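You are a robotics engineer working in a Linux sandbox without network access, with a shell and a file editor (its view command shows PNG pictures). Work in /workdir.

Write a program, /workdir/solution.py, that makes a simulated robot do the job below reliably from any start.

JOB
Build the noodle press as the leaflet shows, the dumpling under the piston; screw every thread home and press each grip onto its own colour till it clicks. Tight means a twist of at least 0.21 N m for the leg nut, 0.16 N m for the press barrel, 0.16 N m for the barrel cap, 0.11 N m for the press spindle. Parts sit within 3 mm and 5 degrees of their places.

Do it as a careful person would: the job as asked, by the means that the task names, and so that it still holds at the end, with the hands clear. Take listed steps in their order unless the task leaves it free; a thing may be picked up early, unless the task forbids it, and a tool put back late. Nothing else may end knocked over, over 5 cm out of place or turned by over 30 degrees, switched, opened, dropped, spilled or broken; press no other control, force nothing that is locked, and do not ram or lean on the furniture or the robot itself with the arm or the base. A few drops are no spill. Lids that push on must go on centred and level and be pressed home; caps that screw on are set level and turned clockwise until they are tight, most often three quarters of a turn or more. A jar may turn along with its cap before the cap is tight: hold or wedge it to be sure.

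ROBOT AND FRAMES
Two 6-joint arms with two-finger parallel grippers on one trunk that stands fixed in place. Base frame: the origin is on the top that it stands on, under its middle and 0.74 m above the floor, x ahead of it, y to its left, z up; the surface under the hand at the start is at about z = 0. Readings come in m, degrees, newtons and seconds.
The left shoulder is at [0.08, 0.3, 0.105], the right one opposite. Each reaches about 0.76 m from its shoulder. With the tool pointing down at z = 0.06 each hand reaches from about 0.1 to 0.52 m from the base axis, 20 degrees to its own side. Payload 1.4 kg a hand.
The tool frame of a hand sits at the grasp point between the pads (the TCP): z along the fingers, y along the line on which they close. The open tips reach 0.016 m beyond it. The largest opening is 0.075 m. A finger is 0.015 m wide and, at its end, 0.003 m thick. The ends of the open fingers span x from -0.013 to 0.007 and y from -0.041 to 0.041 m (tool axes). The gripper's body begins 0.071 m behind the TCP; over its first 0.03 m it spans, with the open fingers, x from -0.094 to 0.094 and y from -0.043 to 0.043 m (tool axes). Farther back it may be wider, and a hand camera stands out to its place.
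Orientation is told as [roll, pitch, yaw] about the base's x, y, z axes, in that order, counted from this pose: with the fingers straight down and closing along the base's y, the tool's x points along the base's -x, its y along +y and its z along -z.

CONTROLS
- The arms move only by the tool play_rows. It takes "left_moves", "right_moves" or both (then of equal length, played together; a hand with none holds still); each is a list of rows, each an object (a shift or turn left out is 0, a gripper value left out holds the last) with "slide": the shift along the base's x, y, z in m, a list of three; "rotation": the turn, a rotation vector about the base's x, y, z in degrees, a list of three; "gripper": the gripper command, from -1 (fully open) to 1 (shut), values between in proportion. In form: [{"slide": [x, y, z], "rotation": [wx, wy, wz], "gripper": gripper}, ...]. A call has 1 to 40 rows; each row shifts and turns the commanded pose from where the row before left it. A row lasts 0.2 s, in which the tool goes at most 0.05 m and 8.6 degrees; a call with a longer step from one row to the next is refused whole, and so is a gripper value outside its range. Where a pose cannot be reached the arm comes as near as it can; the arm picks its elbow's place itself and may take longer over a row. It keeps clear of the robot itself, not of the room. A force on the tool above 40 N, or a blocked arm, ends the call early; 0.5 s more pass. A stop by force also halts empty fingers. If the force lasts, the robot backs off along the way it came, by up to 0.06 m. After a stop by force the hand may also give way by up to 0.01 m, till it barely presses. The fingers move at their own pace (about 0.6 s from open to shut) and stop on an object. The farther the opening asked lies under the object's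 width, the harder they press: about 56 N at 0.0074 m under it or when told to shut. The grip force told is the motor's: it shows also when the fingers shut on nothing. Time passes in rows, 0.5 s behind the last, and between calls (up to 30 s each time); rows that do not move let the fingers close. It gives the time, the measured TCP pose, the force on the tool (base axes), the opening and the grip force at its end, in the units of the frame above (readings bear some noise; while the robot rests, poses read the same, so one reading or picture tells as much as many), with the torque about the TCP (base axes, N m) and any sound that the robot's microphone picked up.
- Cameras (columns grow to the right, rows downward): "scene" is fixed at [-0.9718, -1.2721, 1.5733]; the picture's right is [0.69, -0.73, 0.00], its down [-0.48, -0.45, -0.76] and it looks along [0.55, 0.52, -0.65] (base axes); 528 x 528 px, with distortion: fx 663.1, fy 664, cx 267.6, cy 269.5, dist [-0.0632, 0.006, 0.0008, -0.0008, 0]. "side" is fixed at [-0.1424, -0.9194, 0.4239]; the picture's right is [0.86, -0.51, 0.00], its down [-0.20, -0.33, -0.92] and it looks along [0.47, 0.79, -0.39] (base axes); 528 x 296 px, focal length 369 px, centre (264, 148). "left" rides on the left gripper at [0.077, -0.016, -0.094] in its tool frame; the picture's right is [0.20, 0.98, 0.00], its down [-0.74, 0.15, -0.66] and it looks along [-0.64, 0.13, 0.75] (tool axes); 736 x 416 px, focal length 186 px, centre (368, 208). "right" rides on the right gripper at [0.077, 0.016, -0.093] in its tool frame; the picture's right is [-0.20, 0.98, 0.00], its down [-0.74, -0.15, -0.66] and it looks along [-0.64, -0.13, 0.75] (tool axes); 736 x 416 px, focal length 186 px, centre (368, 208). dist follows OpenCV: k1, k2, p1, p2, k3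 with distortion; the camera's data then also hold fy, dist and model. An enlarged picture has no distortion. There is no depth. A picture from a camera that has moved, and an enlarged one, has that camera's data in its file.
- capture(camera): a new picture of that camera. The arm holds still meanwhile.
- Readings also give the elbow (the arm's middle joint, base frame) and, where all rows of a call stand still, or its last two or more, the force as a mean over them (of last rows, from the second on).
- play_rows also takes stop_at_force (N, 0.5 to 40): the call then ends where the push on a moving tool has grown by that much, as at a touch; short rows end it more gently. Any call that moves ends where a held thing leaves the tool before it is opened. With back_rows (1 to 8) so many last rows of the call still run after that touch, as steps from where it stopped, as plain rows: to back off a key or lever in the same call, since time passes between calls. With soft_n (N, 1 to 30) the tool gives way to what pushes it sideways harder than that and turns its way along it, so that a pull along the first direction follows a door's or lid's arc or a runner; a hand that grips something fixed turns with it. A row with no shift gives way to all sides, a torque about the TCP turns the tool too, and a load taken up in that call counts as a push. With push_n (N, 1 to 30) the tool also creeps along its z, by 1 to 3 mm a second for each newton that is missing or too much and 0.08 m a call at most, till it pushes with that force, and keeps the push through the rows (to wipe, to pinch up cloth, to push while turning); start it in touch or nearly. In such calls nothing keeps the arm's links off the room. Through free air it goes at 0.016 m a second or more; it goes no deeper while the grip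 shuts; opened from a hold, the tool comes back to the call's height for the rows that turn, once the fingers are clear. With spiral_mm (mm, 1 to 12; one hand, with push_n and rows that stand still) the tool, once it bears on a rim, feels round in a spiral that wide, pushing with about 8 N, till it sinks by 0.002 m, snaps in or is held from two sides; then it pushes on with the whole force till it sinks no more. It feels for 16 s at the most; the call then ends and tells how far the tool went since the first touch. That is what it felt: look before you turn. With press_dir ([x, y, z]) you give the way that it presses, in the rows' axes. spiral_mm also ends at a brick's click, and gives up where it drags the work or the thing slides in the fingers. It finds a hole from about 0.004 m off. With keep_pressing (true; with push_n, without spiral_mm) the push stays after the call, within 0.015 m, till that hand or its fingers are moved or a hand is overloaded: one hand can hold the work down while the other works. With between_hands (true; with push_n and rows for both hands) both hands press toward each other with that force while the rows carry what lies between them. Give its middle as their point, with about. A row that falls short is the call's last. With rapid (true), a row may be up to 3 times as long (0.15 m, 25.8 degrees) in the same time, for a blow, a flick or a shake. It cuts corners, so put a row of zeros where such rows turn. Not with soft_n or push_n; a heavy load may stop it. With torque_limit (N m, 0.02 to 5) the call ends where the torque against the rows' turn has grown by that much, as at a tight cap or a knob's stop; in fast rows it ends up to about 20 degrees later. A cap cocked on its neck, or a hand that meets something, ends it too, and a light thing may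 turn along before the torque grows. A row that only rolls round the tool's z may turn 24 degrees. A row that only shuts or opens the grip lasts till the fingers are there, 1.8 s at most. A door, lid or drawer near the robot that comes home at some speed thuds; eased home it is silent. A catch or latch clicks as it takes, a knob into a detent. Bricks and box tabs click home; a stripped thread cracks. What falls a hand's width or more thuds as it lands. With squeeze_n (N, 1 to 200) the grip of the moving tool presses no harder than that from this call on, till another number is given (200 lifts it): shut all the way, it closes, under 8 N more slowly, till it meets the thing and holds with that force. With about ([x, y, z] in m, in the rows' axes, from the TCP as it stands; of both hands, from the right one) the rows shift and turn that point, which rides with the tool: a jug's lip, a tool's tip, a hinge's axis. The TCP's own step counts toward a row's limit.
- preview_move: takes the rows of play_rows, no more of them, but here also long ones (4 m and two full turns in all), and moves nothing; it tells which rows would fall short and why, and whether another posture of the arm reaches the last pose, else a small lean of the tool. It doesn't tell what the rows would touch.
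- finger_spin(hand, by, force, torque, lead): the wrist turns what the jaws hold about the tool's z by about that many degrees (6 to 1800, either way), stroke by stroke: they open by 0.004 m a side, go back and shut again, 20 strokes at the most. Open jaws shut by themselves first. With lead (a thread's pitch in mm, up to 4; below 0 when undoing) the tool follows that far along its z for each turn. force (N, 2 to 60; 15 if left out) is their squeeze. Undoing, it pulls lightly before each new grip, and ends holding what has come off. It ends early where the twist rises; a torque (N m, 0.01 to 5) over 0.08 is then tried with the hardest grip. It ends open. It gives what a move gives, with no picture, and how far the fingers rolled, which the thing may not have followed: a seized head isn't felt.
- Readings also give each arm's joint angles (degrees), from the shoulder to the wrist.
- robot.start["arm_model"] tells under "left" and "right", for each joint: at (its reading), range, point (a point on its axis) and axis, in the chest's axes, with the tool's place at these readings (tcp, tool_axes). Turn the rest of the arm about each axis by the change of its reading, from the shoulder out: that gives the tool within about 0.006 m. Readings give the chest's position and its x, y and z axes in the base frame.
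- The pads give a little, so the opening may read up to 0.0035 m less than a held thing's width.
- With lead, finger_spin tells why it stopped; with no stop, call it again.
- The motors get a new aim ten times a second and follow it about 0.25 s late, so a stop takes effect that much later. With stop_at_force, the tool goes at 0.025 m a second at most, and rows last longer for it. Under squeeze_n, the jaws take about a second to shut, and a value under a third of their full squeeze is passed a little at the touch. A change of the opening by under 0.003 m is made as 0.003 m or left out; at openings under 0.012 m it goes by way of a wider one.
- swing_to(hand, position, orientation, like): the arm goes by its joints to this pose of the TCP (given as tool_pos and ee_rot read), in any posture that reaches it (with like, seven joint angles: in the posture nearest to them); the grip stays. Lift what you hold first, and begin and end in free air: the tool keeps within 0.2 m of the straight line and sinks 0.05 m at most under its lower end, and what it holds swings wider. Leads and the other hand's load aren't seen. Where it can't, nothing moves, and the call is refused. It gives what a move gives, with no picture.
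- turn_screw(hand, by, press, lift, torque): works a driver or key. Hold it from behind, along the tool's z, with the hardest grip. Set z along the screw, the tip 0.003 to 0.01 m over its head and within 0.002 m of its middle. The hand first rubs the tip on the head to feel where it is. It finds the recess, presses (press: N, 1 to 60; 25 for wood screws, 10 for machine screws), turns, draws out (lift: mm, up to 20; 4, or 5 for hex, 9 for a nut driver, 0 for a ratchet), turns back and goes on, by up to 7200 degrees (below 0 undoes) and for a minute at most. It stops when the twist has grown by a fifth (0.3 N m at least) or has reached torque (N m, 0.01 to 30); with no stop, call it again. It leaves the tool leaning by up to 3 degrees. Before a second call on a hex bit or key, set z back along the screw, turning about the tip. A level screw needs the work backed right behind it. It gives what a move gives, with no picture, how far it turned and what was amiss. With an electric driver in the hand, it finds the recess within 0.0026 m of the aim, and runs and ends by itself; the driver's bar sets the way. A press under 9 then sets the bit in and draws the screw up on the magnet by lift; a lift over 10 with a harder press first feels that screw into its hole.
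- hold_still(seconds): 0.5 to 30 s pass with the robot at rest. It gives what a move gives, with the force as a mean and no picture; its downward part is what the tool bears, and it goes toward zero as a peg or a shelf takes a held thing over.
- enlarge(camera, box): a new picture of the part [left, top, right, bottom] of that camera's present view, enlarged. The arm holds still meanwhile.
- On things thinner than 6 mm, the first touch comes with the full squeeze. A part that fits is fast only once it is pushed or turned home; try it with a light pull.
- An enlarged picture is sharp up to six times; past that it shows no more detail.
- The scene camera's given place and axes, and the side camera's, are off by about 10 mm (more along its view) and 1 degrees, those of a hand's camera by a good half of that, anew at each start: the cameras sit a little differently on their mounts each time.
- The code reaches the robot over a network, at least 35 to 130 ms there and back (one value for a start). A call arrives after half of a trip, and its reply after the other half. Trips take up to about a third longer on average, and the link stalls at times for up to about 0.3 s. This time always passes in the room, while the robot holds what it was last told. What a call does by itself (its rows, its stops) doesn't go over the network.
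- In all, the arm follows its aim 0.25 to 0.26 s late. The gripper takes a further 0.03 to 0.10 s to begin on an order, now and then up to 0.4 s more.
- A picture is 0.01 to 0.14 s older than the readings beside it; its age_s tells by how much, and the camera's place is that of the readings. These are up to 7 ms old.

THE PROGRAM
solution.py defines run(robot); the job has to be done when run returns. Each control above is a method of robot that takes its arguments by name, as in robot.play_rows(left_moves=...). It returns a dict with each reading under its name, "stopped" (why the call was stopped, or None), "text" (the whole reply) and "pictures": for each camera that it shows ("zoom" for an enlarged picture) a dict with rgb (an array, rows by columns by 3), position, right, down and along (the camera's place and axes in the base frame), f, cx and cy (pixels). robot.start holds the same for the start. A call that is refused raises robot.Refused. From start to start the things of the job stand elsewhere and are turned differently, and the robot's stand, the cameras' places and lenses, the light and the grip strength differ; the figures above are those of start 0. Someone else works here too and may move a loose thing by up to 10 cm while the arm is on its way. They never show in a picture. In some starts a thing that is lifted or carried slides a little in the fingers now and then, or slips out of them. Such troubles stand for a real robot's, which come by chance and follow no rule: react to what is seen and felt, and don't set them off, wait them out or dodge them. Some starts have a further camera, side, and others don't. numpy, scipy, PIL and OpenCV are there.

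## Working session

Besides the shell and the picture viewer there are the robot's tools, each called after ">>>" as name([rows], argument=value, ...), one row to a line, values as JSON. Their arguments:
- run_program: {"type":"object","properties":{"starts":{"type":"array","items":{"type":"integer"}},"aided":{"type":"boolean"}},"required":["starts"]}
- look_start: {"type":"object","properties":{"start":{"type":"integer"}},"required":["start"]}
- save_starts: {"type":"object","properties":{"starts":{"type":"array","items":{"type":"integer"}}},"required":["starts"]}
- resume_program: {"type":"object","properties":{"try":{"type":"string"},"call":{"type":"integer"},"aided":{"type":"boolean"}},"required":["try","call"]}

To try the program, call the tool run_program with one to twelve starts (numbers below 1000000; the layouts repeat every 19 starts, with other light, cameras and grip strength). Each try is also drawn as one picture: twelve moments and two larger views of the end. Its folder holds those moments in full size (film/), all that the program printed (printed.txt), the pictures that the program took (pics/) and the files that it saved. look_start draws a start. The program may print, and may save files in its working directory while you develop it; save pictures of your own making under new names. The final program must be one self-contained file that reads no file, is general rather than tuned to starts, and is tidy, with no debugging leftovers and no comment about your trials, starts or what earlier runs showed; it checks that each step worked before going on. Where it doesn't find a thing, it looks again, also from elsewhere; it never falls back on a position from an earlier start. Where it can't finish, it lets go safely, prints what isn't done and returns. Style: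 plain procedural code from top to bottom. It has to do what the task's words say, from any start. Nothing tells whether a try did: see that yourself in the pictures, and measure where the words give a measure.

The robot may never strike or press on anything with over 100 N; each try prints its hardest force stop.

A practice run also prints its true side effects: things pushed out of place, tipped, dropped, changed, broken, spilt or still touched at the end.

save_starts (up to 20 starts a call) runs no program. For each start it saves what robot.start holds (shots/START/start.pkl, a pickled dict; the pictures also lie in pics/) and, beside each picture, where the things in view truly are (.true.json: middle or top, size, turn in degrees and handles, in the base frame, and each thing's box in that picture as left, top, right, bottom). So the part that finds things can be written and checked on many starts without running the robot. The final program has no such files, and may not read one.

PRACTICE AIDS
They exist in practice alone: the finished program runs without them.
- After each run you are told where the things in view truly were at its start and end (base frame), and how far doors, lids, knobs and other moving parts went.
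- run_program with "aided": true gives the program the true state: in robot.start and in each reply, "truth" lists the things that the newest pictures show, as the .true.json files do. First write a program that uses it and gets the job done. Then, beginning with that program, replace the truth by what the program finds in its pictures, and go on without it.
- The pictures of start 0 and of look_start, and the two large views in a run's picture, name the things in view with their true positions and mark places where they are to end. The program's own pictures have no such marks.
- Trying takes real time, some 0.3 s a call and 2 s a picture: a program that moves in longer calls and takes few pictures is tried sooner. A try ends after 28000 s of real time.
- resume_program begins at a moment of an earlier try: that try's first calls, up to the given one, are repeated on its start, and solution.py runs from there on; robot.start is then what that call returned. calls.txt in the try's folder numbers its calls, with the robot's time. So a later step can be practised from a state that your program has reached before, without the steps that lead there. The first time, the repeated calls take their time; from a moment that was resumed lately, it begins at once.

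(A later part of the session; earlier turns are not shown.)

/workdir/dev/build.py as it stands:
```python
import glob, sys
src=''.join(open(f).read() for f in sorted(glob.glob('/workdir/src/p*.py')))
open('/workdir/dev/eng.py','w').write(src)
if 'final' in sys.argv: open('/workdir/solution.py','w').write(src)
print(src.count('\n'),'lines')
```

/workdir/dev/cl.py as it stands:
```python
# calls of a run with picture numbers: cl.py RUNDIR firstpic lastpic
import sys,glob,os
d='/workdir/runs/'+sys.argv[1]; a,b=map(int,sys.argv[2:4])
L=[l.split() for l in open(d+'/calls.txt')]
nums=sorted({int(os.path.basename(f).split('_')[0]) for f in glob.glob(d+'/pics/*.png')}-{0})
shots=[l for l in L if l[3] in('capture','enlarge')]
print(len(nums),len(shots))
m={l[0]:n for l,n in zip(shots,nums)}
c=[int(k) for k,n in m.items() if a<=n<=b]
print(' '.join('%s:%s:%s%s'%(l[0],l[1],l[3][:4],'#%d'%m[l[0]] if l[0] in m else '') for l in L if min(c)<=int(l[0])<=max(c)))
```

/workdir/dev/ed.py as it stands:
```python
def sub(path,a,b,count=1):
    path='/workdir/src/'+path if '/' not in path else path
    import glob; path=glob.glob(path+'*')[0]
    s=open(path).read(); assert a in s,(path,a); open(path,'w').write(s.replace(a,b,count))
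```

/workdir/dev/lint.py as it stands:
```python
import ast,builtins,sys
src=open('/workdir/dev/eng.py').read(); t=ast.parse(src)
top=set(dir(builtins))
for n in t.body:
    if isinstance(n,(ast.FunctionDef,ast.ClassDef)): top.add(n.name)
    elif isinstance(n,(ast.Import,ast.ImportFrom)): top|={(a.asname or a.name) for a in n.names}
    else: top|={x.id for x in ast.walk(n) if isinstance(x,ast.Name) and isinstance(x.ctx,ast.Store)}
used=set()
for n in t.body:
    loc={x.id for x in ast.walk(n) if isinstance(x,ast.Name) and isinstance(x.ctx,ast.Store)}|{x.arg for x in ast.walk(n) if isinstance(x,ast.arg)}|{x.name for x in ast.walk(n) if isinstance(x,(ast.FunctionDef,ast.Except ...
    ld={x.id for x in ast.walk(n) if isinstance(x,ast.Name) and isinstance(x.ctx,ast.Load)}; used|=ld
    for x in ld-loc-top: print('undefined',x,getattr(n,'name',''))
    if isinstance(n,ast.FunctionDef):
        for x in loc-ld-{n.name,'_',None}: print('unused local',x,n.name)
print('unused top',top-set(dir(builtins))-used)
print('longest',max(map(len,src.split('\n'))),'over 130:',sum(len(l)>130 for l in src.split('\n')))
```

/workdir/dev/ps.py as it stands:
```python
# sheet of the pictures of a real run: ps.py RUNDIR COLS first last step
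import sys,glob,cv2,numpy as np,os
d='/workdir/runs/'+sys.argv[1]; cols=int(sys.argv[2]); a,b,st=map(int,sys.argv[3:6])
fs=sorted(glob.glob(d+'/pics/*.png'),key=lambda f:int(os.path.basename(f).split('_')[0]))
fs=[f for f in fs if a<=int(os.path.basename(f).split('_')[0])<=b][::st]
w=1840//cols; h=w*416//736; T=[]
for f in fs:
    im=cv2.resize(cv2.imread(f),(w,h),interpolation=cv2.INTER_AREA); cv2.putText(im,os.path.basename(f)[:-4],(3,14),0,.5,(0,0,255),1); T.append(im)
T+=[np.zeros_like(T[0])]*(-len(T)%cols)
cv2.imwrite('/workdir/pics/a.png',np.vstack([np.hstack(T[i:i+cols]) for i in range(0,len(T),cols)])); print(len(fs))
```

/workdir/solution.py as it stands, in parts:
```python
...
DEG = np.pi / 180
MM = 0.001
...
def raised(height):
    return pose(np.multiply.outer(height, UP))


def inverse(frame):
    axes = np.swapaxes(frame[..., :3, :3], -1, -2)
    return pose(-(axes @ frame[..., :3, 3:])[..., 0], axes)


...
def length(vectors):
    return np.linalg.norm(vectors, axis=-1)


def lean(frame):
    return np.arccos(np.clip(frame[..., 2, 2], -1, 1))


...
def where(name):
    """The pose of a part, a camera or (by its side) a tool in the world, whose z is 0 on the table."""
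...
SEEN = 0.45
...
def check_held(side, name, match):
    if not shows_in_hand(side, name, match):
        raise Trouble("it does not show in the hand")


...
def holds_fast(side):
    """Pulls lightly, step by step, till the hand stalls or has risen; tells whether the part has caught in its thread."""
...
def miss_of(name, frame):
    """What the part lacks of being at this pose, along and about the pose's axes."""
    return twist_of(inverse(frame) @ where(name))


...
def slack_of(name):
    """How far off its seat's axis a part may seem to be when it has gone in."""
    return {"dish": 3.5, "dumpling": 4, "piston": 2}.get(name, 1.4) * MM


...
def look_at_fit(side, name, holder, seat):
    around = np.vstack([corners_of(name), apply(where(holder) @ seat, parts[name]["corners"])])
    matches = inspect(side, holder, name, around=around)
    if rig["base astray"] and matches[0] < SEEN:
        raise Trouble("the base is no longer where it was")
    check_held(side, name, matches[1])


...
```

View /workdir/pics/a.png

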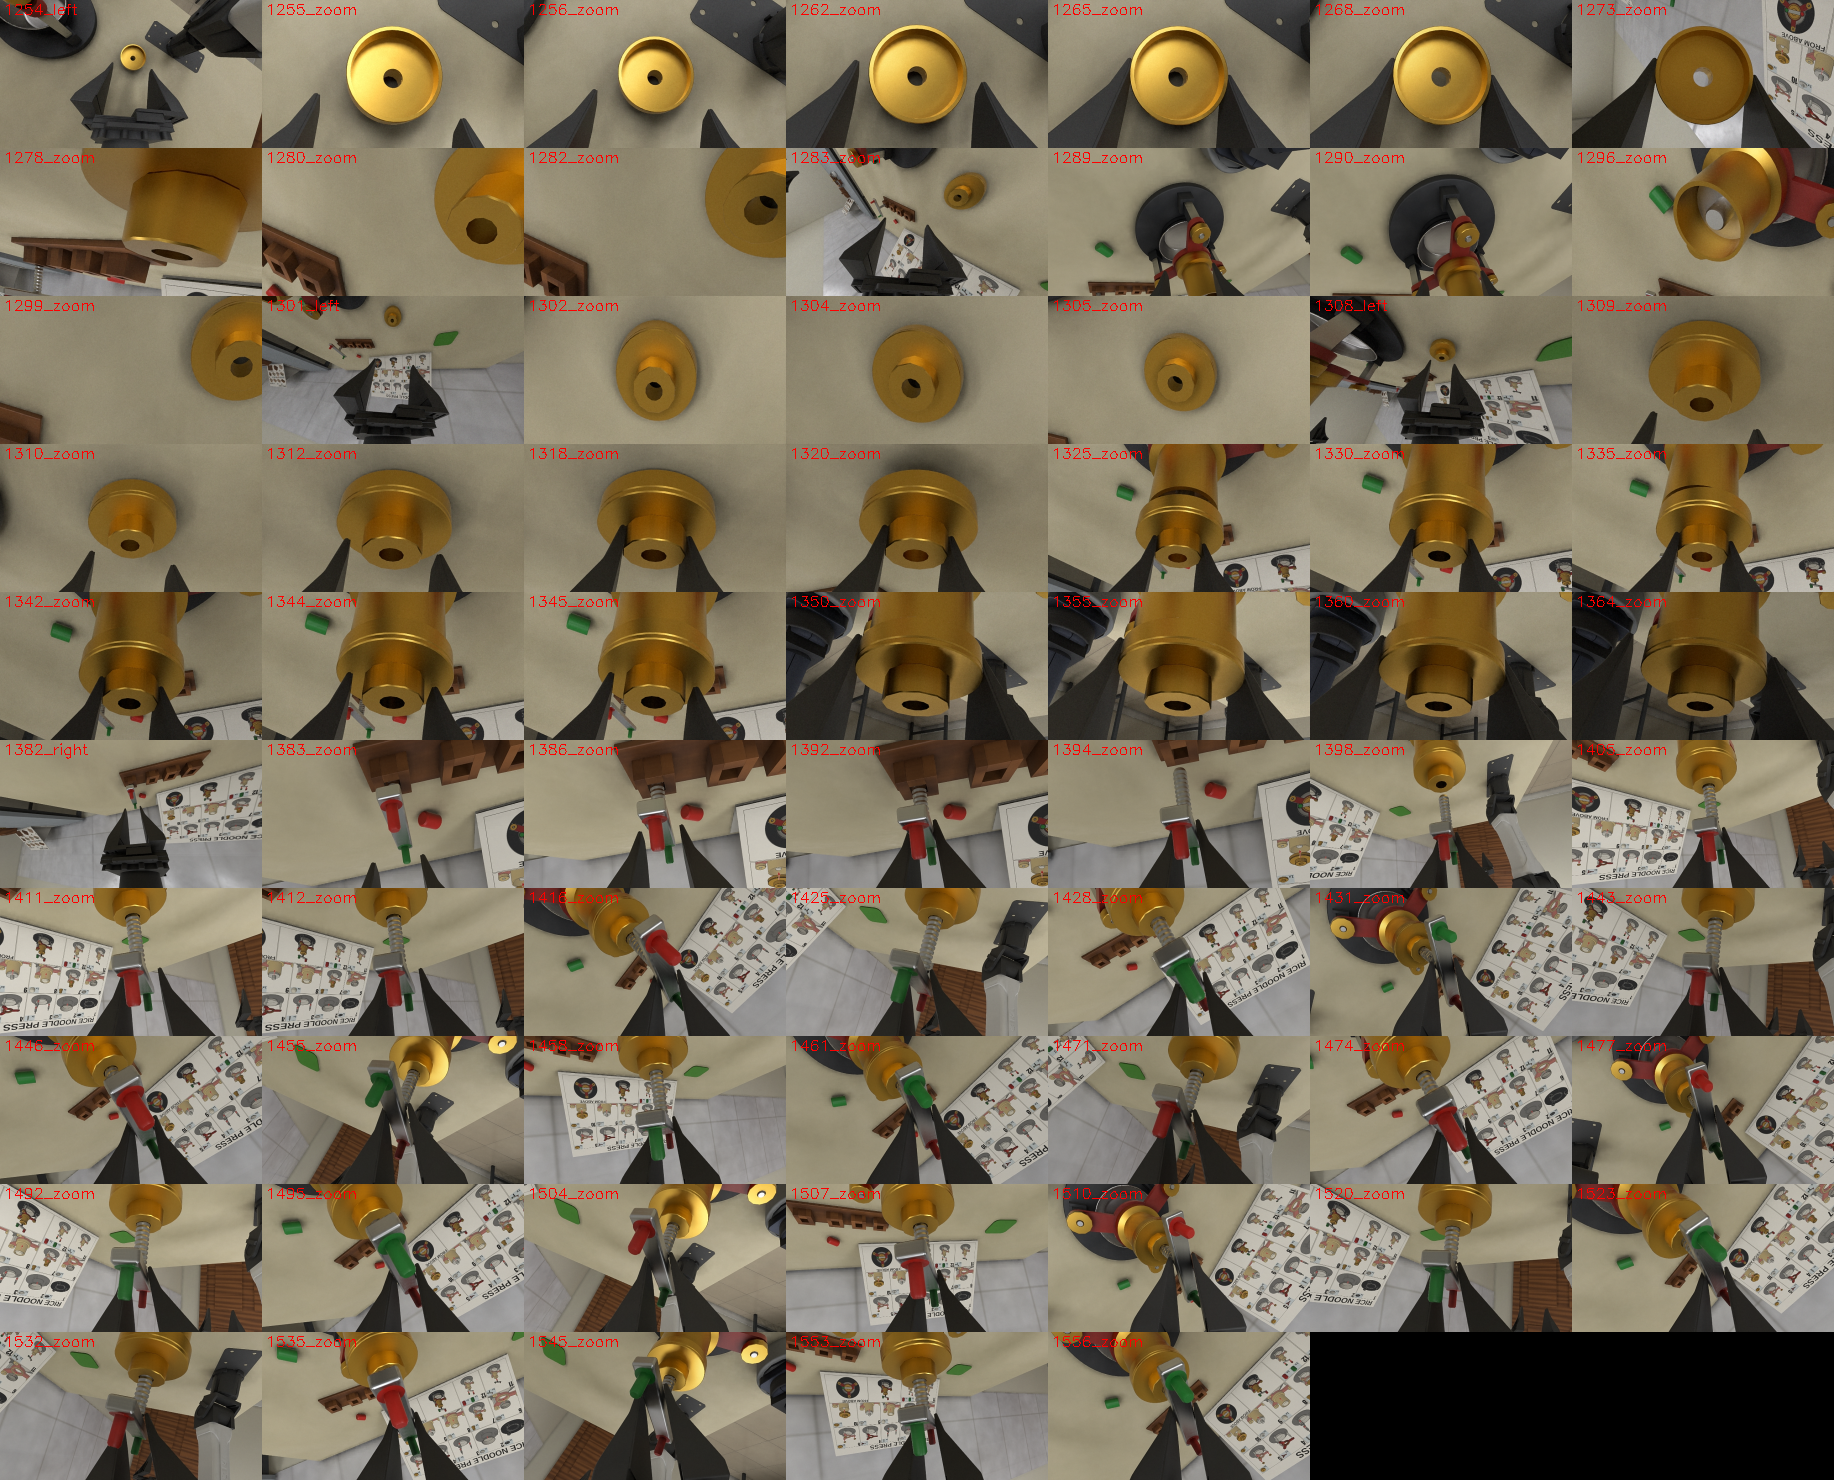

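```bash
cd /workdir && cat src/p9*.py
```

```text
# ---------------------------------------------------------------- screwing

THREADS = {  # the pitch in mm, and the grasps for turning
    "nut": (1.25, [((0, 0), (12,), 27, (0,), 0, 0)]),
    "barrel": (2, [((0, 0), (36,), 55, (0,), 0, 0)]),
    "cap": (2, [((0, 0), (3,), 62, (0,), 0, 0)]),
    "spindle": (4, [((x, 0), (55.5,), 16.5, (0, 180), tilt, abs(tilt) / 45 + abs(x) / 40)
                    for x in (0, -17, 17) for tilt in (-42, -32, -22, -12, 0, 12, 22, 32, 42)]),
}
TIGHT = 0.5  # N m: more than any of the threads needs, by more than the joints' friction adds to the reading
STROKE_STEP = 5 * DEG
NIP = 3 * DEG
OVER_DUMPLING = 0.046


def pitch_of(name):
    """How far the part sinks as it is turned by one radian."""
    return THREADS[kind_of(name)][0] * MM / (2 * np.pi)


def sweeps_of(free):
    """How far clockwise a stroke can go from each step of a full turn, given at which steps the hand is free."""
    sweeps, count = np.zeros(free.shape), free.shape[-1]
    for index in range(2 * count - 1, -1, -1):
        sweeps[..., index % count] = free[..., index % count] * (sweeps[..., (index + 1) % count] + STROKE_STEP)
    return sweeps - STROKE_STEP


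def joints_round(side, name, grasps, rise=0.0):
    frames = where(name) @ raised(rise) @ spin(2, -np.arange(0, 2 * np.pi, STROKE_STEP))
    return joints_for(side, frames @ grasps[..., None, :, :])


def free_sweeps(side, name, grasp, gap):
    joints = joints_round(side, name, grasp)
    return sweeps_of((joint_room(joints) > 4 * DEG) & (clearance(side, joints, gap, skip=[name, OTHER[side]]) > 0))


def plan_stroke(side, name, rise=0.0):
    """The grasp, in the part's frame, from which the hand can turn the part farthest, and could lift it by the rise."""
    grasps, widths, dislikes = grasps_of(THREADS[kind_of(name)][1])
    starts = slice(1 if parts[name]["repeats"] else None)
    if name == "spindle":
        balls = moved_balls(grasps, np.vstack([hand_balls(widths[0] + more) for more in (5 * MM, OPENING)]))
        rooms = distance_to(parts[name], balls[..., :3].reshape(-1, 3)).reshape(len(grasps), -1) - balls[..., 3]
        dislikes = dislikes + 9 * (rooms.min(axis=1) < 0.4 * MM)
    reached, lifted = (joint_room(joints_round(side, name, grasps, height)) > 4 * DEG for height in (0.0, rise))
    bounds = (sweeps_of(reached) * lifted)[:, starts].max(axis=1) - 0.3 * dislikes
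    best = {"worth": -np.inf}
    for number in np.argsort(-bounds)[:12]:
        if bounds[number] > best["worth"]:
            sweeps = (free_sweeps(side, name, grasps[number], open_gap(widths[number])) * lifted[number])[starts]
            plan = {"grasp": spin(2, -sweeps.argmax() * STROKE_STEP) @ grasps[number], "width": widths[number],
                    "sweep": sweeps.max(), "worth": sweeps.max() - 0.3 * dislikes[number]}
            best = max(best, plan, key=lambda one: one["worth"])
    return best


def turning_pace(grasp):
    """A tilted hand takes the whole arm round with it, and would stray from the part's axis in a hurry."""
    return np.interp(180 - lean(grasp) / DEG, (15, 25, 45), (2.4, 1.3, 0.7))


def wind(side, name, angle, pace, lead=0.0, **options):
    """Turns the part on clockwise, the motors being ahead by the lead; tells how far it went and what stopped it."""
    frame, tool, joints = where(name), where(side), arms[side]["joints"]
    angles = lead + np.linspace(0, angle, 3 + int(abs(angle) / STROKE_STEP))[1:]
    tools = frame @ raised(-angles * pitch_of(name)) @ spin(2, -angles) @ inverse(frame) @ tool
    stopped = play(side, joints_for(side, tools), pace, touch=True, **options)
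    if arms[side]["gap"] < 10 * MM:
        lose(name)
        raise Trouble("the fingers did not close on it")
    rough = (joints - arms[side]["joints"])[[0, 5]].sum()
    done = rough - heading(spin(2, rough) @ where(side) @ inverse(tool))
    if belief["parent"][name] != side:
        belief["value"][name] = belief["value"][name] @ raised(-done * pitch_of(name)) @ spin(2, -done)
        doubt(name, spread(0.05, 0.3, 0.1, 4))
    return done, stopped


def swing_back(side, name, plan):
    """Opens the hand and takes it to the stroke's start: round the part if that way is free."""
    here, gap, start = inverse(where(name)) @ where(side), open_gap(plan["width"]), where(name) @ plan["grasp"]
    sense = np.sign(plan["sweep"])
    angle = sense * ((sense * heading(plan["grasp"] @ inverse(here)) + 60 * DEG) % (2 * np.pi) - 60 * DEG)
    shares = np.linspace(0, 1, 3 + int(abs(angle) / STROKE_STEP))[1:]
    joints = joints_for(side, where(name) @ spin(2, shares * angle) @ between(here, spin(2, -angle) @ plan["grasp"], shares))
    smooth = np.abs(np.diff(joints, axis=0)).max() < 25 * DEG
    near = length(apply(here, PAD) - apply(plan["grasp"], PAD)) < 0.03
    if smooth and near and clearance(side, joints, gap)[len(joints) // 8:].min() > -0.5 * MM:
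        tilting = abs(lean(here) - lean(plan["grasp"])) > 10 * DEG
        stopped = play(side, joints, 0.7 if tilting else turning_pace(plan["grasp"]), gap=gap, squeeze_n=200)
    else:
        set_gap(side, max(gap, arms[side]["gap"]), squeeze_n=200)
        get_clear(side)
        set_gap(side, gap)
        stopped = not come_to(side, start)
    miss = miss_of(side, start)
    if not stopped and (abs(miss[2]) > 1.5 * MM or length(miss[:2]) > 3 * MM):
        settle(side, start, 1.5 * MM)
    if stopped or length(miss_of(side, start)[:3]) > 7 * MM:
        raise Trouble("the hand could not get round it")


def twist_on(side, name):
    """The torque with which the hand turns the part clockwise about its own axis."""
    return (arms[side]["torque"] + np.cross((where(side) - where(name))[:3, 3], arms[side]["force"]))[2]


def tighten(side, name, sweep, twist=TIGHT):
    """Turns the seated part on in small steps, with the hardest grip; tells whether the twist was reached."""
    set_gap(side, 0, squeeze_n=200)
    lead = 0.0
    for _ in range(min(round(sweep / NIP), 20)):
        done, stopped = wind(side, name, NIP, 0.3, lead)
        lead += NIP - done
        if stopped or twist_on(side, name) > twist:
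            return not stopped
    return False


def note_coaxial(name, holder, seat):
    """Takes in that the part is on its seat's axis, at whatever height and turn."""
    here = inverse(where(holder) @ seat) @ where(name)
    constrain(name, holder, seat @ raised(here[2, 3]) @ spin(2, heading(here)), spread(0.3, 100, 0.5, 100))


def height_in_thread(side, name, holder, seat):
    """Looks at the part and tells how far it is above its seat."""
    confirm(side, name)
    miss = miss_of(name, where(holder) @ seat)
    if length(miss[:2]) > 2.5 * MM or lean(inverse(where(holder) @ seat) @ where(name)) > 4 * DEG:
        raise Trouble("it does not sit in its thread")
    note_coaxial(name, holder, seat)
    return miss[2]


def screw_home(side, name, holder, seat):
    """Turns a part that sits in its thread, stroke by stroke, till it is seated and tight."""
    if plan_stroke(OTHER[side], name)["worth"] > 1.3 * max(plan_stroke(side, name)["worth"], 0) + 15 * DEG:
        withdraw(side)
        side = OTHER[side]
    park(OTHER[side])
    travel_left = ENTRIES[kind_of(name)][1] * MM / pitch_of(name) + 4 * np.pi
    stopped = None
    for stroke in range(60):
        if stroke % 2 == 0 or stopped or name == "spindle":
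            height = height_in_thread(side, name, holder, seat)
        plan = plan_stroke(side, name)
        if plan["worth"] < 5 * DEG or travel_left < 0:
            break
        swing_back(side, name, plan)
        if stopped and height < 2.5 * MM:
            if tighten(side, name, plan["sweep"]):
                withdraw(side)
                return
            stopped, travel_left = None, travel_left - np.pi
            continue
        squeeze = np.clip(0.54 / plan["width"], 9, 20)
        gently = name == "spindle" and height < plan["sweep"] * pitch_of(name) + 0.9 * MM
        pace = 0.6 if gently else turning_pace(plan["grasp"])
        done, stopped = wind(side, name, plan["sweep"], pace, gap=0, squeeze_n=squeeze, torque_limit=0.13)
        travel_left -= max(done, np.pi / 3)
        if stopped:
            doubt("base", spread(2, 0, 0, 2) * (name == "spindle"))
            set_gap(side, open_gap(plan["width"]), squeeze_n=200)
    raise Trouble("it did not come tight")


def screw_off(name, holder, seat):
    """Turns the barrel out of its thread and lifts it over the dumpling; tells the arm.

    It may sink back once it is free, so the last of the way is counted and not judged by its height.
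    """
    side = max(SIDES, key=lambda one: plan_stroke(one, name, OVER_DUMPLING)["worth"])
    park(OTHER[side])
    for _ in range(25):
        plan = plan_stroke(side, name, OVER_DUMPLING)
        if plan["worth"] < 5 * DEG:
            break
        plan.update({"grasp": spin(2, -plan["sweep"]) @ plan["grasp"], "sweep": -plan["sweep"]})
        swing_back(side, name, plan)
        height = height_in_thread(side, name, holder, seat)
        if rig["unscrewed"] > 4.3 * MM:
            height = max(height, rig["unscrewed"])
        done, _ = wind(side, name, plan["sweep"], 0.7, gap=0, squeeze_n=200, torque_limit=0.2 if height > 1.2 * MM else 2)
        rig["unscrewed"] = height - done * pitch_of(name)
        if rig["unscrewed"] > 6.8 * MM:
            grip_part(side, name, plan)
            slide_to(side, raised(OVER_DUMPLING - 5 * MM) @ where(side), 0.15)
            doubt(name, spread(0.5, 1.5, 1, 1))
            check_held(side, name, inspect(side, name)[0])
            return side
    raise Trouble("it does not come off")
```

```bash
cd /workdir && python dev/ps.py 114_start236 8 1040 1232 1; cat src/p8*.py
```

```text
117


# ---------------------------------------------------------------- putting parts in

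ENTRIES = {
    # heights over the seat in mm at which the part meets its mouth and at which the hand has taken it far enough,
    # the radius of the fit (below 0 if the part has the hole), and the tilt in degrees with which it is worked in
    "dish": (3.5, 0, 40, 0),
    "leg": (22, 0, 9.9, 15),
    "plate": (25.6, 0, -4.75, 0),
    "nut": (15.6, 7, -4, 12),
    "die": (7, 0, 27, 6),
    "barrel": (7, 5.6, -31, 6),
    "dumpling": (75, 56, 21, 0),
    "piston": (39, 2, 24, 7),
    "cap": (10, 8, -28, 6),
    "spindle": (21, 18, 6, 0),
    "red grip": (17.7, 4, -3.8, 12),
    "green grip": (17.7, 4, -3.8, 12),
}


def move_part(side, name, frames, pace=0.5, touch=False):
    """Takes the held part through these poses."""
    return play(side, joints_for(side, tool_for(name, frames)), pace, touch=touch)


def tipped(name, mouth, azimuth, shift, height, share=1.0):
    """The part over its mouth, tipped toward the azimuth, its lowest point that far past the wall and that high."""
    radius, tilt = ENTRIES[kind_of(name)][2:]
    toe = pose([abs(radius) * MM, 0, 0])
    return (mouth @ spin(2, azimuth) @ pose([np.sign(radius) * shift, 0, height]) @ toe @ spin(1, share * tilt * DEG)
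            @ inverse(toe) @ spin(2, -azimuth))


def tip_in(side, name, mouth, azimuth, firmness):
    """Dips one edge of the part past the rim, slides it against the wall and stands the part up."""
    radius, tilt = ENTRIES[kind_of(name)][2:]
    aside, dip = min(3.5, 0.5 * abs(radius)) * MM, min(2.2, abs(radius) * tilt * DEG) * MM
    if kind_of(name) in ("leg", "nut"):
        # An arm that is stretched out stops farther short of its aim.
        dip += 1.5 * (firmness - 1) * MM + 0.012 * max(length((mouth[:3, 3] - ROOT[side])[:2]) - 0.26, 0)
    for height in (7 * MM, 2.5 * MM):
        move_part(side, name, tipped(name, mouth, azimuth, -aside, height))
    settle(side, tool_for(name, tipped(name, mouth, azimuth, -aside, 2.5 * MM)), 1 * MM)
    move_part(side, name, tipped(name, mouth, azimuth, -aside, -dip))
    move_part(side, name, tipped(name, mouth, azimuth, firmness * 5 * MM, -dip), 0.08, touch=True)
    upright = [tipped(name, mouth, azimuth, firmness * 4.5 * MM, -dip - (1 - share) * 2 * MM, share) for share in (0.5, 0)]
    move_part(side, name, np.array([*upright, mouth @ raised(-max(5 * MM, dip + 2.5 * MM))]), 0.3 / firmness, touch=True)


def tipping_ways(side, name, mouth):
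    """The azimuths toward which the part can be tipped, the easiest first; a grip must not push the spindle loose."""
    azimuths = np.arange(45, 405, 90 if kind_of(name) == "leg" else 30) * DEG
    if "grip" in name:
        pushes = -(mouth @ spin(2, azimuths))[:, :3, 0]
        azimuths = azimuths[np.cross((mouth - where("spindle"))[:3, 3], pushes)[:, 2] < 0.012]
    frames = [[tipped(name, mouth, azimuth, shift * MM, -2 * MM) for azimuth in azimuths] for shift in (-4, 6)]
    tools = tool_for(name, np.array(frames))
    costs = path_cost(side, tools)
    room = clearance(side, joints_for(side, tools[0]), arms[side]["gap"])
    return [azimuths[index] for index in np.argsort(costs) if costs[index] < np.inf and room[index] > -0.5 * MM]


def work_down(side, name, frame):
    """Lowers a part that has entered, and rocks a leg or the plate where it jams on the way."""
    lower(side, name, frame)
    for _ in range(3 * (kind_of(name) in ("leg", "plate"))):
        jammed = 2 * MM < miss_of(name, frame)[2] < (ENTRIES[kind_of(name)][0] - 4) * MM
        if not jammed or height_over_table(where(side), CAMERA_BALLS) < 4 * MM:
            return
        angles = np.linspace(0, 4 * np.pi, 25)[1:]
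        sway = np.c_[np.cos(angles), np.sin(angles), -angles / 8, np.sin(angles), np.cos(angles), np.sin(angles / 2)]
        move_part(side, name, where(name) @ nudge(sway * spread(2, 2, 1.5, 1)), 0.25, touch=True)
        lower(side, name, frame)


def slack_of(name):
    """How far off its seat's axis a part may seem to be when it has gone in."""
    return {"dish": 3.5, "dumpling": 4, "piston": 2}.get(name, 1.4) * MM


def aim_at(side, name, mouth, attempt, felt):
    """Where to try the mouth this time; pictures err most along the line of sight, which the rim's felt height shows."""
    sight = mouth[:3, 3] - where(side + " camera")[:3, 3]
    sight /= length(sight)
    unsure = min(attempt, 4) / 4
    deeper = felt * sight[2] / max(sight[2] ** 2, 0.25) * chance.uniform(1 - unsure, 1)
    deeper += chance.normal() * unsure * 0.6 * MM / max(abs(sight[2]), 0.28)
    aside = chance.normal(size=6) * unsure * spread(0.5, 0, 0, min(1.5, 0.04 / parts[name]["girth"]))
    return pose(deeper * sight) @ mouth @ nudge(aside)


def push_in(side, name, mouth):
    """Centres the part over the mouth and lowers it straight; a level hand, as on a grip, gives way the most."""
    move_part(side, name, mouth @ raised(5 * MM))
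    settle(side, tool_for(name, mouth @ raised(2 * MM)), 0.7 * MM)
    move_part(side, name, mouth @ raised((-8 if "grip" in name else -4.5) * MM), 0.05, touch=True)
    if name == "spindle":
        move_part(side, name, mouth @ raised(-4 * MM) @ spin(2, -np.array([5, 10, 15, 20]) * DEG), 0.5, touch=True)


def enter(side, name, holder, seat):
    """Works the held part into the mouth over its seat, as far as the hand can take it; tells whether it went in."""
    height, enough, _, tilt = ENTRIES[kind_of(name)]
    shallow = height - enough < 3.2
    by_turns = shallow or "grip" in name
    felt = 0.0
    for attempt in range(8):
        mouth = aim_at(side, name, where(holder) @ seat @ raised(height * MM), attempt, felt)
        if strain(side, tool_for(name, mouth @ raised(-5 * MM))) == np.inf:
            break
        ways = tipping_ways(side, name, mouth) if tilt and not (by_turns and attempt % 2 == 0) else []
        if ways:
            firmness = 1 + 0.25 * (attempt % 3 + (attempt > 2)) * (kind_of(name) in ("leg", "nut"))
            tip_in(side, name, mouth, ways[attempt // (1 + by_turns) % min(len(ways), 4)], firmness)
        else:
            push_in(side, name, mouth)
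        doubt("base", spread(0.4, 0, 0, 0.2))
        for needed in (2.5 * MM, 0.8 * MM):
            if miss_of(name, mouth)[2] < -needed and not shallow or "grip" in name:
                work_down(side, name, where(holder) @ seat @ raised(enough * MM))
                miss = miss_of(name, mouth)
                if miss[2] < -6.5 * MM and length(miss[:2]) < (4.5 if kind_of(name) == "nut" else 8) * MM:
                    return True
            look_at_fit(side, name, holder, seat)
            mouth = where(holder) @ seat @ raised(height * MM)
            miss = miss_of(name, mouth)
            centred = length(miss[:2]) < slack_of(name) * (1 + attempt / 6)
            if centred and name != "spindle" and miss[2] < (0 if shallow else -min(6, 0.45 * (height - enough))) * MM:
                return True
            if shallow or not centred or miss[2] > -0.8 * MM:
                break
        if shallow and length(miss[:2]) < 4 * MM and holds_fast(side):
            return True
        felt = np.clip(miss[2] + 0.4 * MM, -2 * MM, 2 * MM)
        slide_to(side, raised(8 * MM - miss_of(name, mouth)[2]) @ where(side), 0.2)
        look_at_fit(side, name, holder, seat)
    slide_to(side, raised(0.025) @ where(side), 0.2)
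    return False


def look_at_fit(side, name, holder, seat):
    around = np.vstack([corners_of(name), apply(where(holder) @ seat, parts[name]["corners"])])
    matches = inspect(side, holder, name, around=around)
    if rig["base astray"] and matches[0] < SEEN:
        raise Trouble("the base is no longer where it was")
    check_held(side, name, matches[1])
```

View /workdir/pics/a.png

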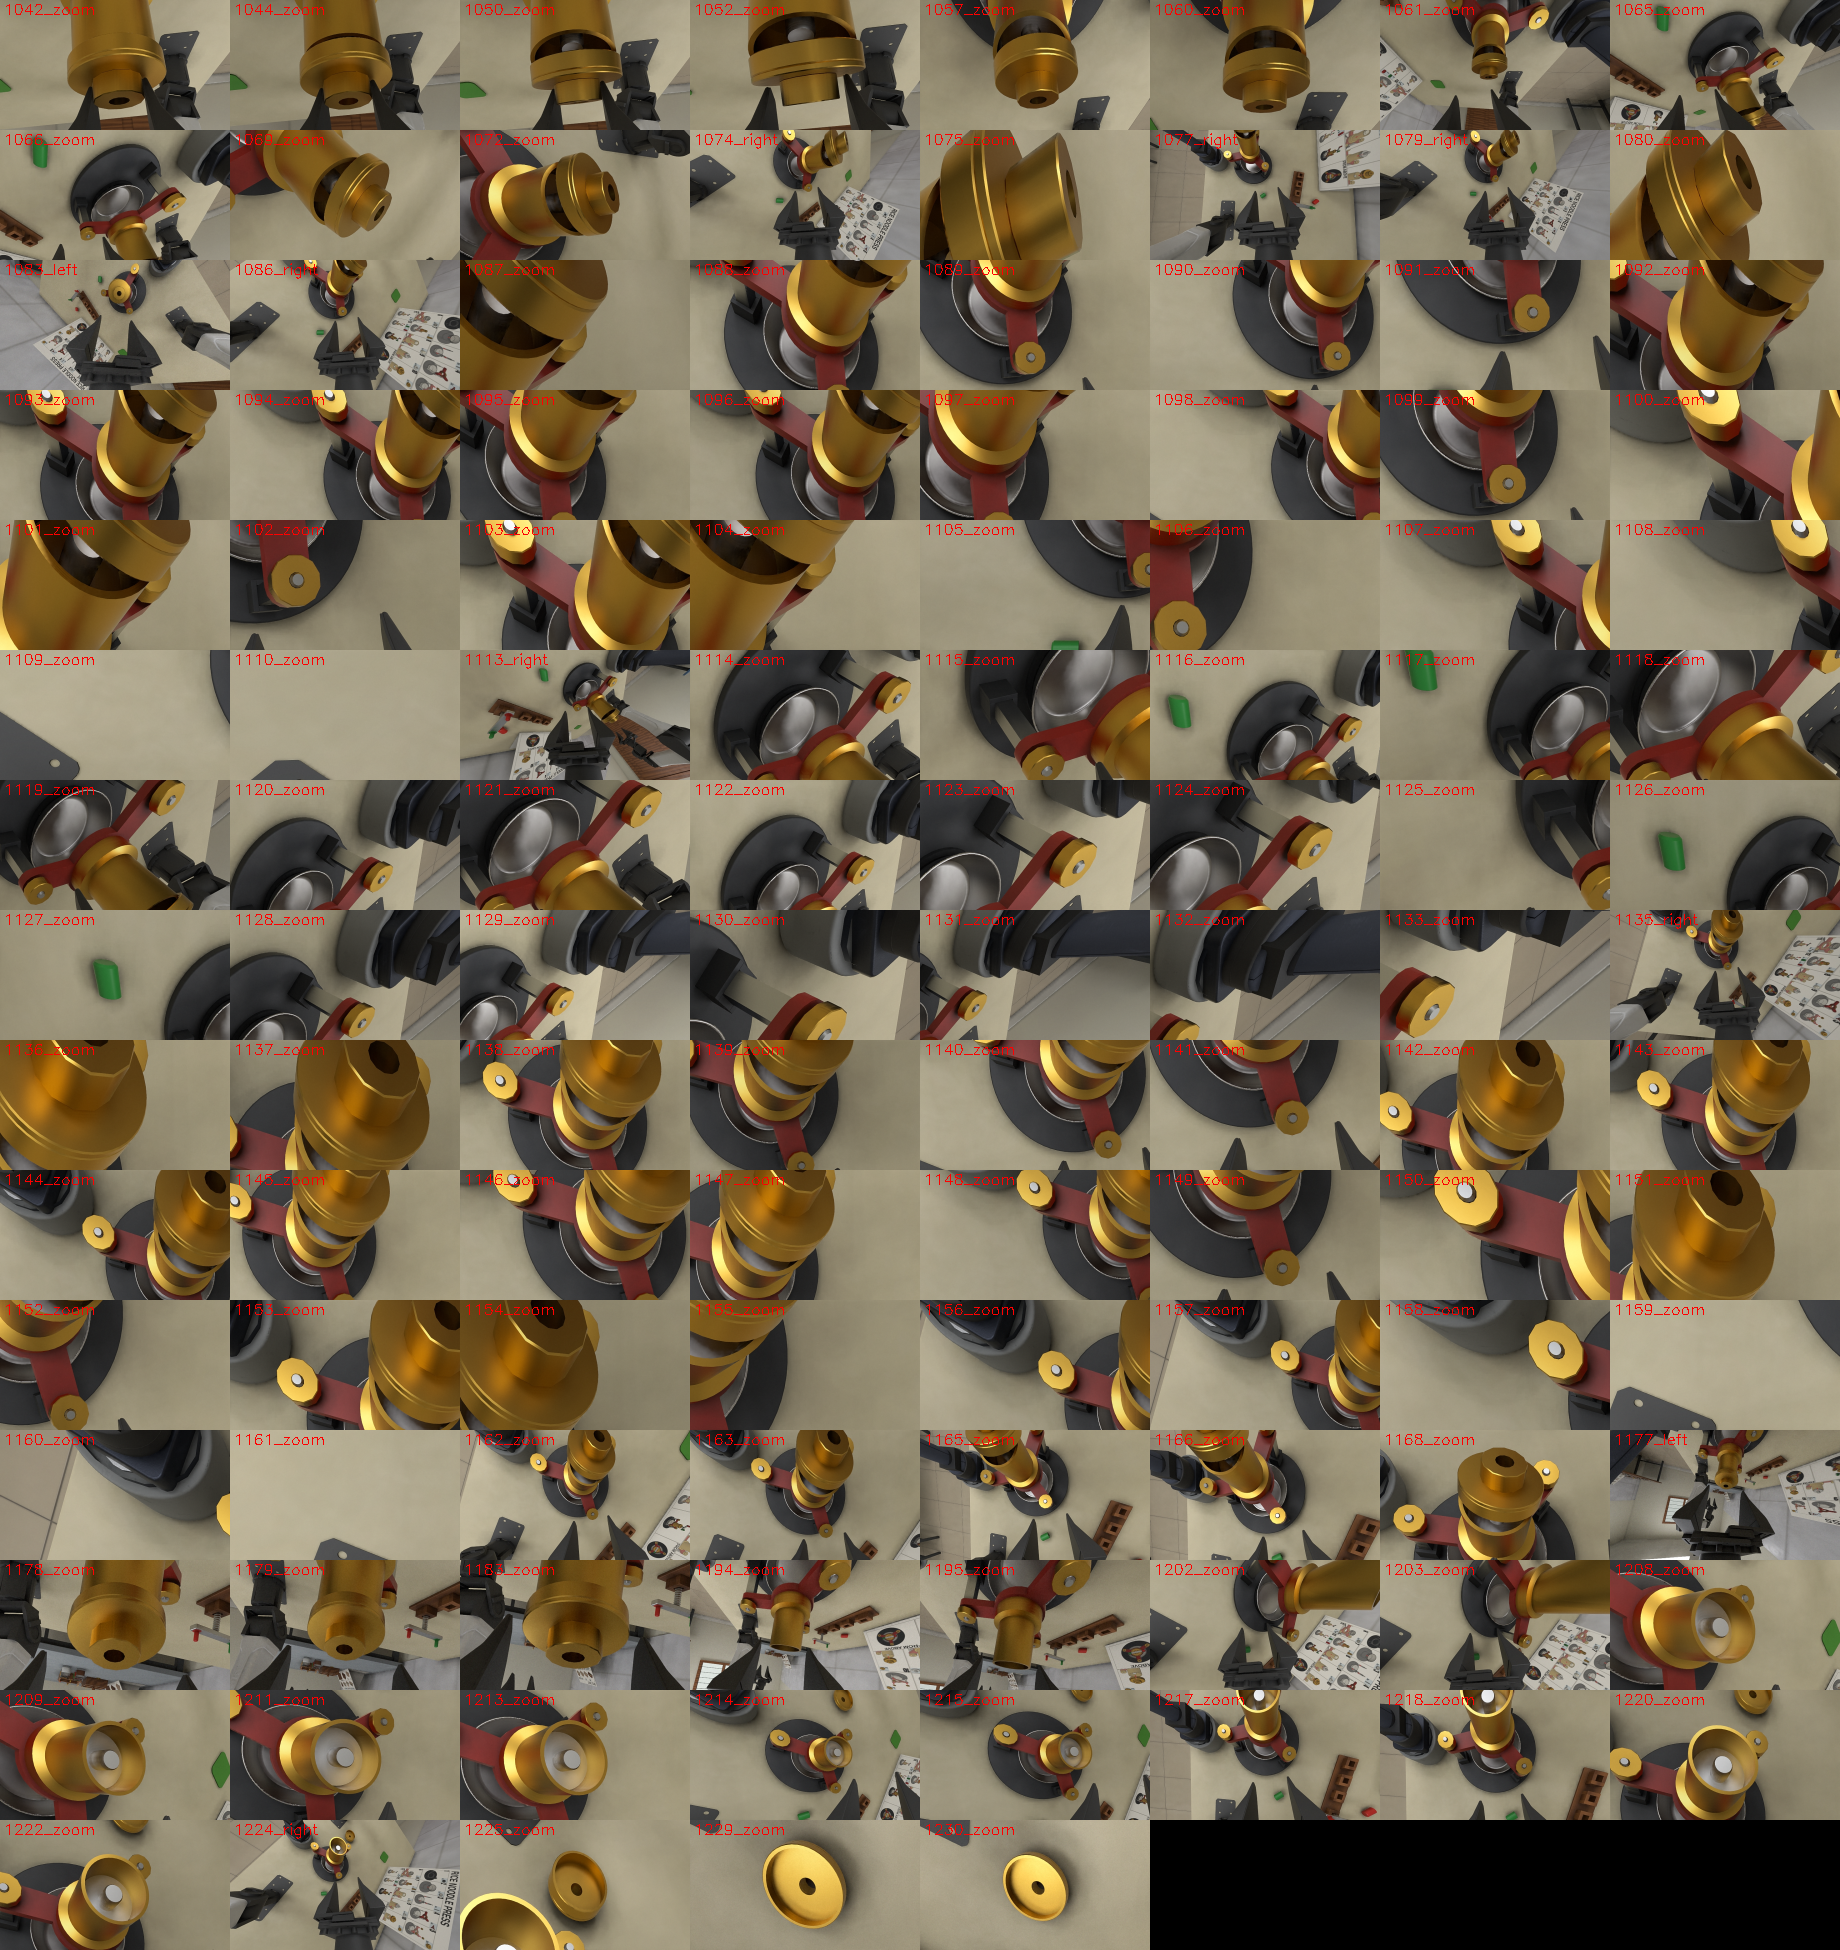

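```bash
cd /workdir && sed -n '/^def play_in_hand/,/^def approach/p' src/p7*.py; sed -n '/^def inspect/,/^def fresh_view/p' src/p7*.py; sed -n '/^def shifts_of/,/^def sunken/p' src/p4*.py; grep -n "^SEEN\|look_at_fit(" src/*.py; python dev/cl.py 114_start236 1030 1054; python dev/ps.py 114_start236 3 1030 1052 1
```

```text
def play_in_hand(name):
    """By how many mm a part may slide along itself in the hand and still look much the same."""
    return 2.5 if kind_of(name) == "leg" else 0.25


def shows_in_hand(side, name, match):
    """Whether the part shows in the hand; after a poor match it is looked for where it may have slid or swung to."""
    for _ in range(2):
        if match > SEEN - 0.1:
            return True
        loosen(name, np.array([8 * MM, 1 * MM, 8 * MM, 2 * DEG, 25 * DEG, 2 * DEG]))
        match = inspect(side, name)[0]
    return match > SEEN


def check_held(side, name, match):
    if not shows_in_hand(side, name, match):
        raise Trouble("it does not show in the hand")


def approach(name, plan):
def inspect(side, *names, around=None):
    """Fits the named parts, and others that show, in a close-up; tells how well the named ones matched."""
    picture = close_up(side, np.vstack([corners_of(name) for name in names]) if around is None else around, 1.5)
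    matches = track_all(picture, dict.fromkeys(names)) if picture else {}
    return [matches.get(name) or 0.0 for name in names]


def fresh_view(first, name):
def shifts_of(name):
    """How a part may have moved unseen on what holds it, each with the match under which that is suspected."""
    holder, angles = belief["parent"][name], np.linspace(-36, 36, 6) * DEG
    shifts = [(0.6, spread(2, 2, 2, 2) if holder else spread(3, 0.3, 0.3, 1.5))]
    if holder in SIDES:
        slid = np.array([4 * MM, 0.5 * MM, 4 * MM, 1 * DEG, 6 * DEG, 1 * DEG])
        shifts.append((0.65 if kind_of(name) == "leg" else 0.8, slid, pose(PAD) @ spin(1, angles) @ pose(-PAD)))
    if holder is None and name in rig["last seen"]:
        shifts.append((0.65, spread(4, 4, 6, 4)))
    if holder == "cap":
        shifts.append((0.5, spread(0.5, 0.5, 0.5, 6), spin(2, 1.3 * angles)))
    return shifts


def sunken(name, change):
src/p7_handling.py:6:SEEN = 0.45
src/p8_fitting.py:126:            look_at_fit(side, name, holder, seat)
src/p8_fitting.py:138:        look_at_fit(side, name, holder, seat)
src/p8_fitting.py:143:def look_at_fit(side, name, holder, seat):
src/pa_job.py:122:        look_at_fit(plan["side"], name, holder, seat)
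457 457
966:1570.5:enla#1030 967:1572.2:play 968:1573.6:play 969:1575.1:play 970:1576.1:play 971:1576.3:enla#1035 972:1578.0:play 973:1579.0:play 974:1580.0:play 975:1581.7:play 976:1583.6:play 977:1583.7:enla#1042 978:1585.5:play 979:1585.6:enla#1044 980:1587.4:play 981:1588.5:play 982:1589.5:play 983:1590.6:play 984:1592.4:play 985:1592.6:enla#1050 986:1594.3:play 987:1594.5:enla#1052
6
```

View /workdir/pics/a.png

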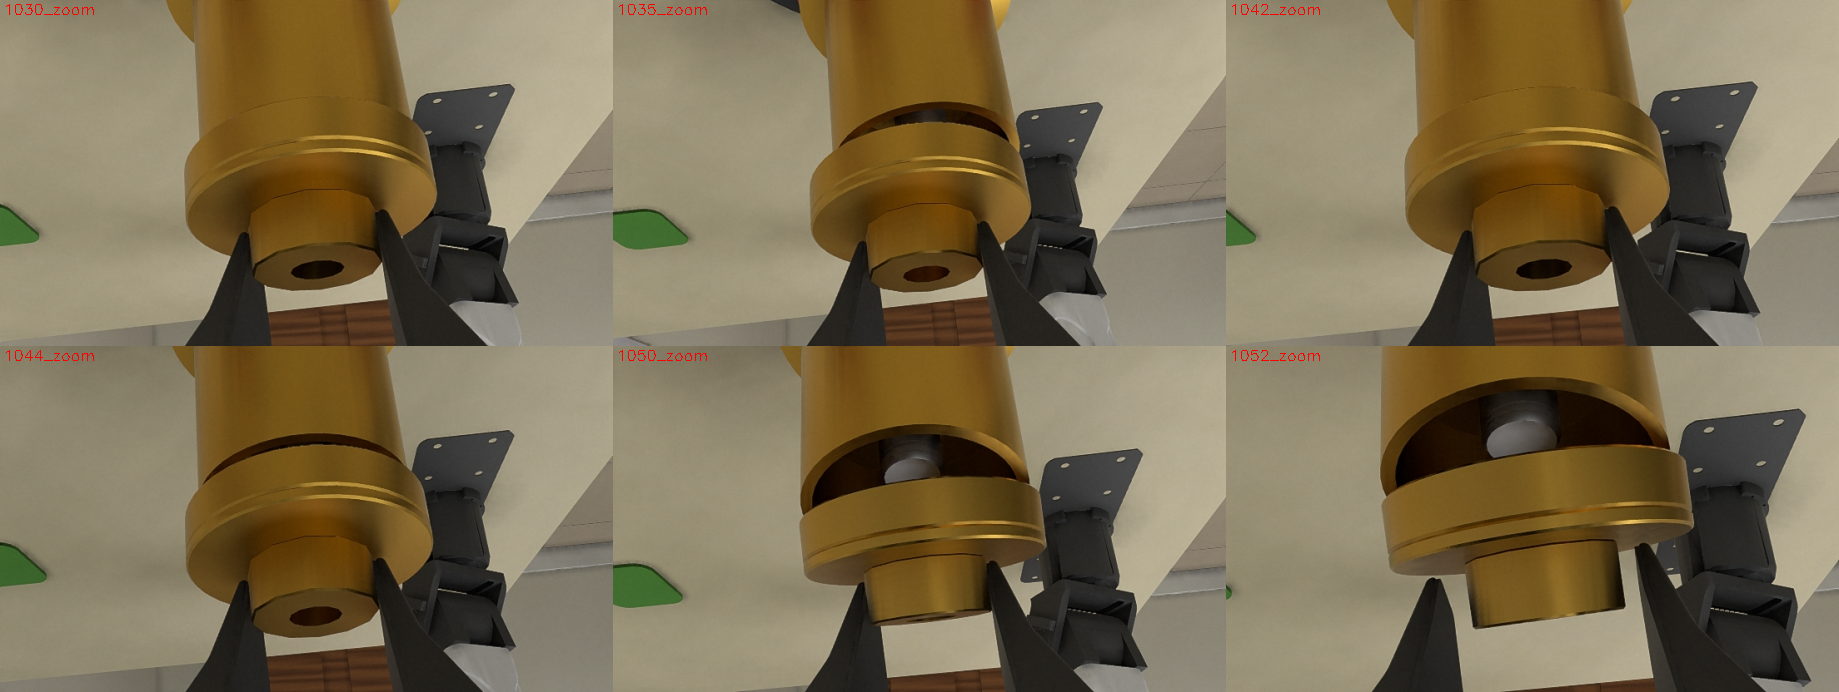

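```bash
cd /workdir && export PYTHONPATH=dev:$PYTHONPATH; python - <<'E'
import re,glob,numpy as np
for pat,n in ((r'\] barrel [\d.]+ cap ([\d.]+)','cap'),(r'\] plate [\d.]+ barrel ([\d.]+)','barrel')):
    v=[float(x) for f in glob.glob('runs/10[3-6]_*/matches.txt') for x in re.findall(pat,open(f).read())]
    print(n,len(v),np.percentile(v,[1,3,10,25,50]))
from ed import sub
sub('p8','''            look_at_fit(side, name, holder, seat)
            mouth = where(holder) @ seat @ raised(height * MM)
            miss = miss_of(name, mouth)
            centred = length(miss[:2]) < slack_of(name) * (1 + attempt / 6)
''','''            match = look_at_fit(side, name, holder, seat)
            mouth = where(holder) @ seat @ raised(height * MM)
            miss, level = miss_of(name, mouth), lean(inverse(mouth) @ where(name)) < 9 * DEG
            centred = length(miss[:2]) < slack_of(name) * (1 + attempt / 6) and (level and match > SEEN + 0.1 or not shallow)
''')
sub('p8','if shallow and length(miss[:2]) < 4 * MM and holds_fast(side):','if shallow and level and length(miss[:2]) < 4 * MM and holds_fast(side):')
sub('p8','''def look_at_fit(side, name, holder, seat):
''','''def look_at_fit(side, name, holder, seat):
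    """Takes a close-up of the held part with its seat, and tells how well the part matched."""
''')
sub('p8','''    check_held(side, name, matches[1])
''','''    check_held(side, name, matches[1])
    return matches[1]
''')
E
python dev/build.py final; python dev/lint.py; cp solution.py dev/sol_116.py; rm -rf dev/src_bak_116; cp -r src dev/src_bak_116; diff dev/sol_114.py solution.py
```

```text
cap 167 [0.12   0.1396 0.338  0.69   0.75  ]
barrel 860 [0.0818 0.4654 0.79   0.84   0.87  ]
2935 lines
unused top {'run'}
longest 130 over 130: 0
603c603
<     brown = (warm > 0.3) & (yellow < 1.3 * warm) & ~red
---
>     brown = (warm > 0.23) & (yellow < 1.3 * warm) & ~red
1198a1199
> WHOLE_TABLE = 0.5  # about so far from the base the parts may lie
1325c1326,1328
<     pale = masks["white"] & ~masks["dark"] if name == "dumpling" else ~(masks["warm"] | masks["green"])
---
>     pale = masks["white"] if name == "dumpling" else ~(masks["warm"] | masks["green"])
>     if name in ("dumpling", "dish"):
>         pale = pale & ~masks["dark"]
1550a1554,1563
> def lookouts(side, cells, worth):
>     """Joint readings at which the arm sees much of what is worth a look, each with its gain and how well it shows each place."""
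>     choices = viewpoints(side, chance.choice(cells, 5000, p=worth / worth.sum()), (0.2, 0.4), (35, 88))
>     ease, views = 1 / (1 + 0.3 * length(choices - arms[side]["joints"])), well_seen(side, choices, cells)
>     for index in np.argsort(-ease * (views @ worth))[:8]:
>         eye = (true_chain(side, choices[index])[6] @ belief["value"][side + " camera"])[:3, 3]
>         shown = views[index] * ~hidden_by_parts(eye, cells)
>         yield ease[index] * (shown @ worth), side, choices[index], shown
> 
> 
1557d1569
<     side = nearest_arm(centre)
1561,1569c1573,1576
<         crowd = (length(cells[:, None] - cells) < 0.12) @ worth * chance.uniform(0.7, 1, len(cells))
<         target = cells[np.argmax(crowd * worth * np.where((cells[:, 1] > 0) == (side == "left"), 2, 1))]
<         if abs(target[1]) > 0.06 or chance.random() < 0.3:
<             side = nearest_arm(target)
<         park(OTHER[side])
<         choices = viewpoints(side, target, (0.2, 0.4), (40 if target[0] < 0.6 else 30, 88))
<         if len(choices):
<             gains = well_seen(side, choices, cells) @ worth / (1 + 0.3 * length(choices - arms[side]["joints"]))
<             if travel(side, choices[np.argmax(gains)]):
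---
>         offers = sorted((offer for side in SIDES for offer in lookouts(side, cells, worth)), key=lambda offer: -offer[0])
>         for _, side, joints, shown in offers[:3]:
>             park(OTHER[side])
>             if travel(side, joints):
1571,1573c1578,1580
<                 eye = where(side + " camera")[:3, 3]
<                 worth *= 1 - 0.8 * well_seen(side, arms[side]["joints"], cells) * ~hidden_by_parts(eye, cells)
<         worth[length(cells - target) < 0.06] *= 0.5
---
>                 worth *= 1 - shown * np.where(hidden_by_robot(where(side + " camera")[:3, 3], cells), 0.4, 0.8)
>                 break
>             worth *= 1 - 0.1 * shown
1699c1706
<     explore(LOOSE_PARTS, middle_of("base") + [0.05, 0, 0], 0.45, 30)
---
>     explore(LOOSE_PARTS, middle_of("base"), WHOLE_TABLE, 30)
2329c2336
<             look_at_fit(side, name, holder, seat)
---
>             match = look_at_fit(side, name, holder, seat)
2331,2332c2338,2339
<             miss = miss_of(name, mouth)
<             centred = length(miss[:2]) < slack_of(name) * (1 + attempt / 6)
---
>             miss, level = miss_of(name, mouth), lean(inverse(mouth) @ where(name)) < 9 * DEG
>             centred = length(miss[:2]) < slack_of(name) * (1 + attempt / 6) and (level and match > SEEN + 0.1 or not shallow)
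2337c2344
<         if shallow and length(miss[:2]) < 4 * MM and holds_fast(side):
---
>         if shallow and level and length(miss[:2]) < 4 * MM and holds_fast(side):
2346a2354
>     """Takes a close-up of the held part with its seat, and tells how well the part matched."""
2351a2360
>     return matches[1]
2773a2783,2784
>     if name not in rig["last seen"] and explore([name], middle_of("base"), WHOLE_TABLE, 15, fallen=rig["unrest"] > 0):
>         return
```

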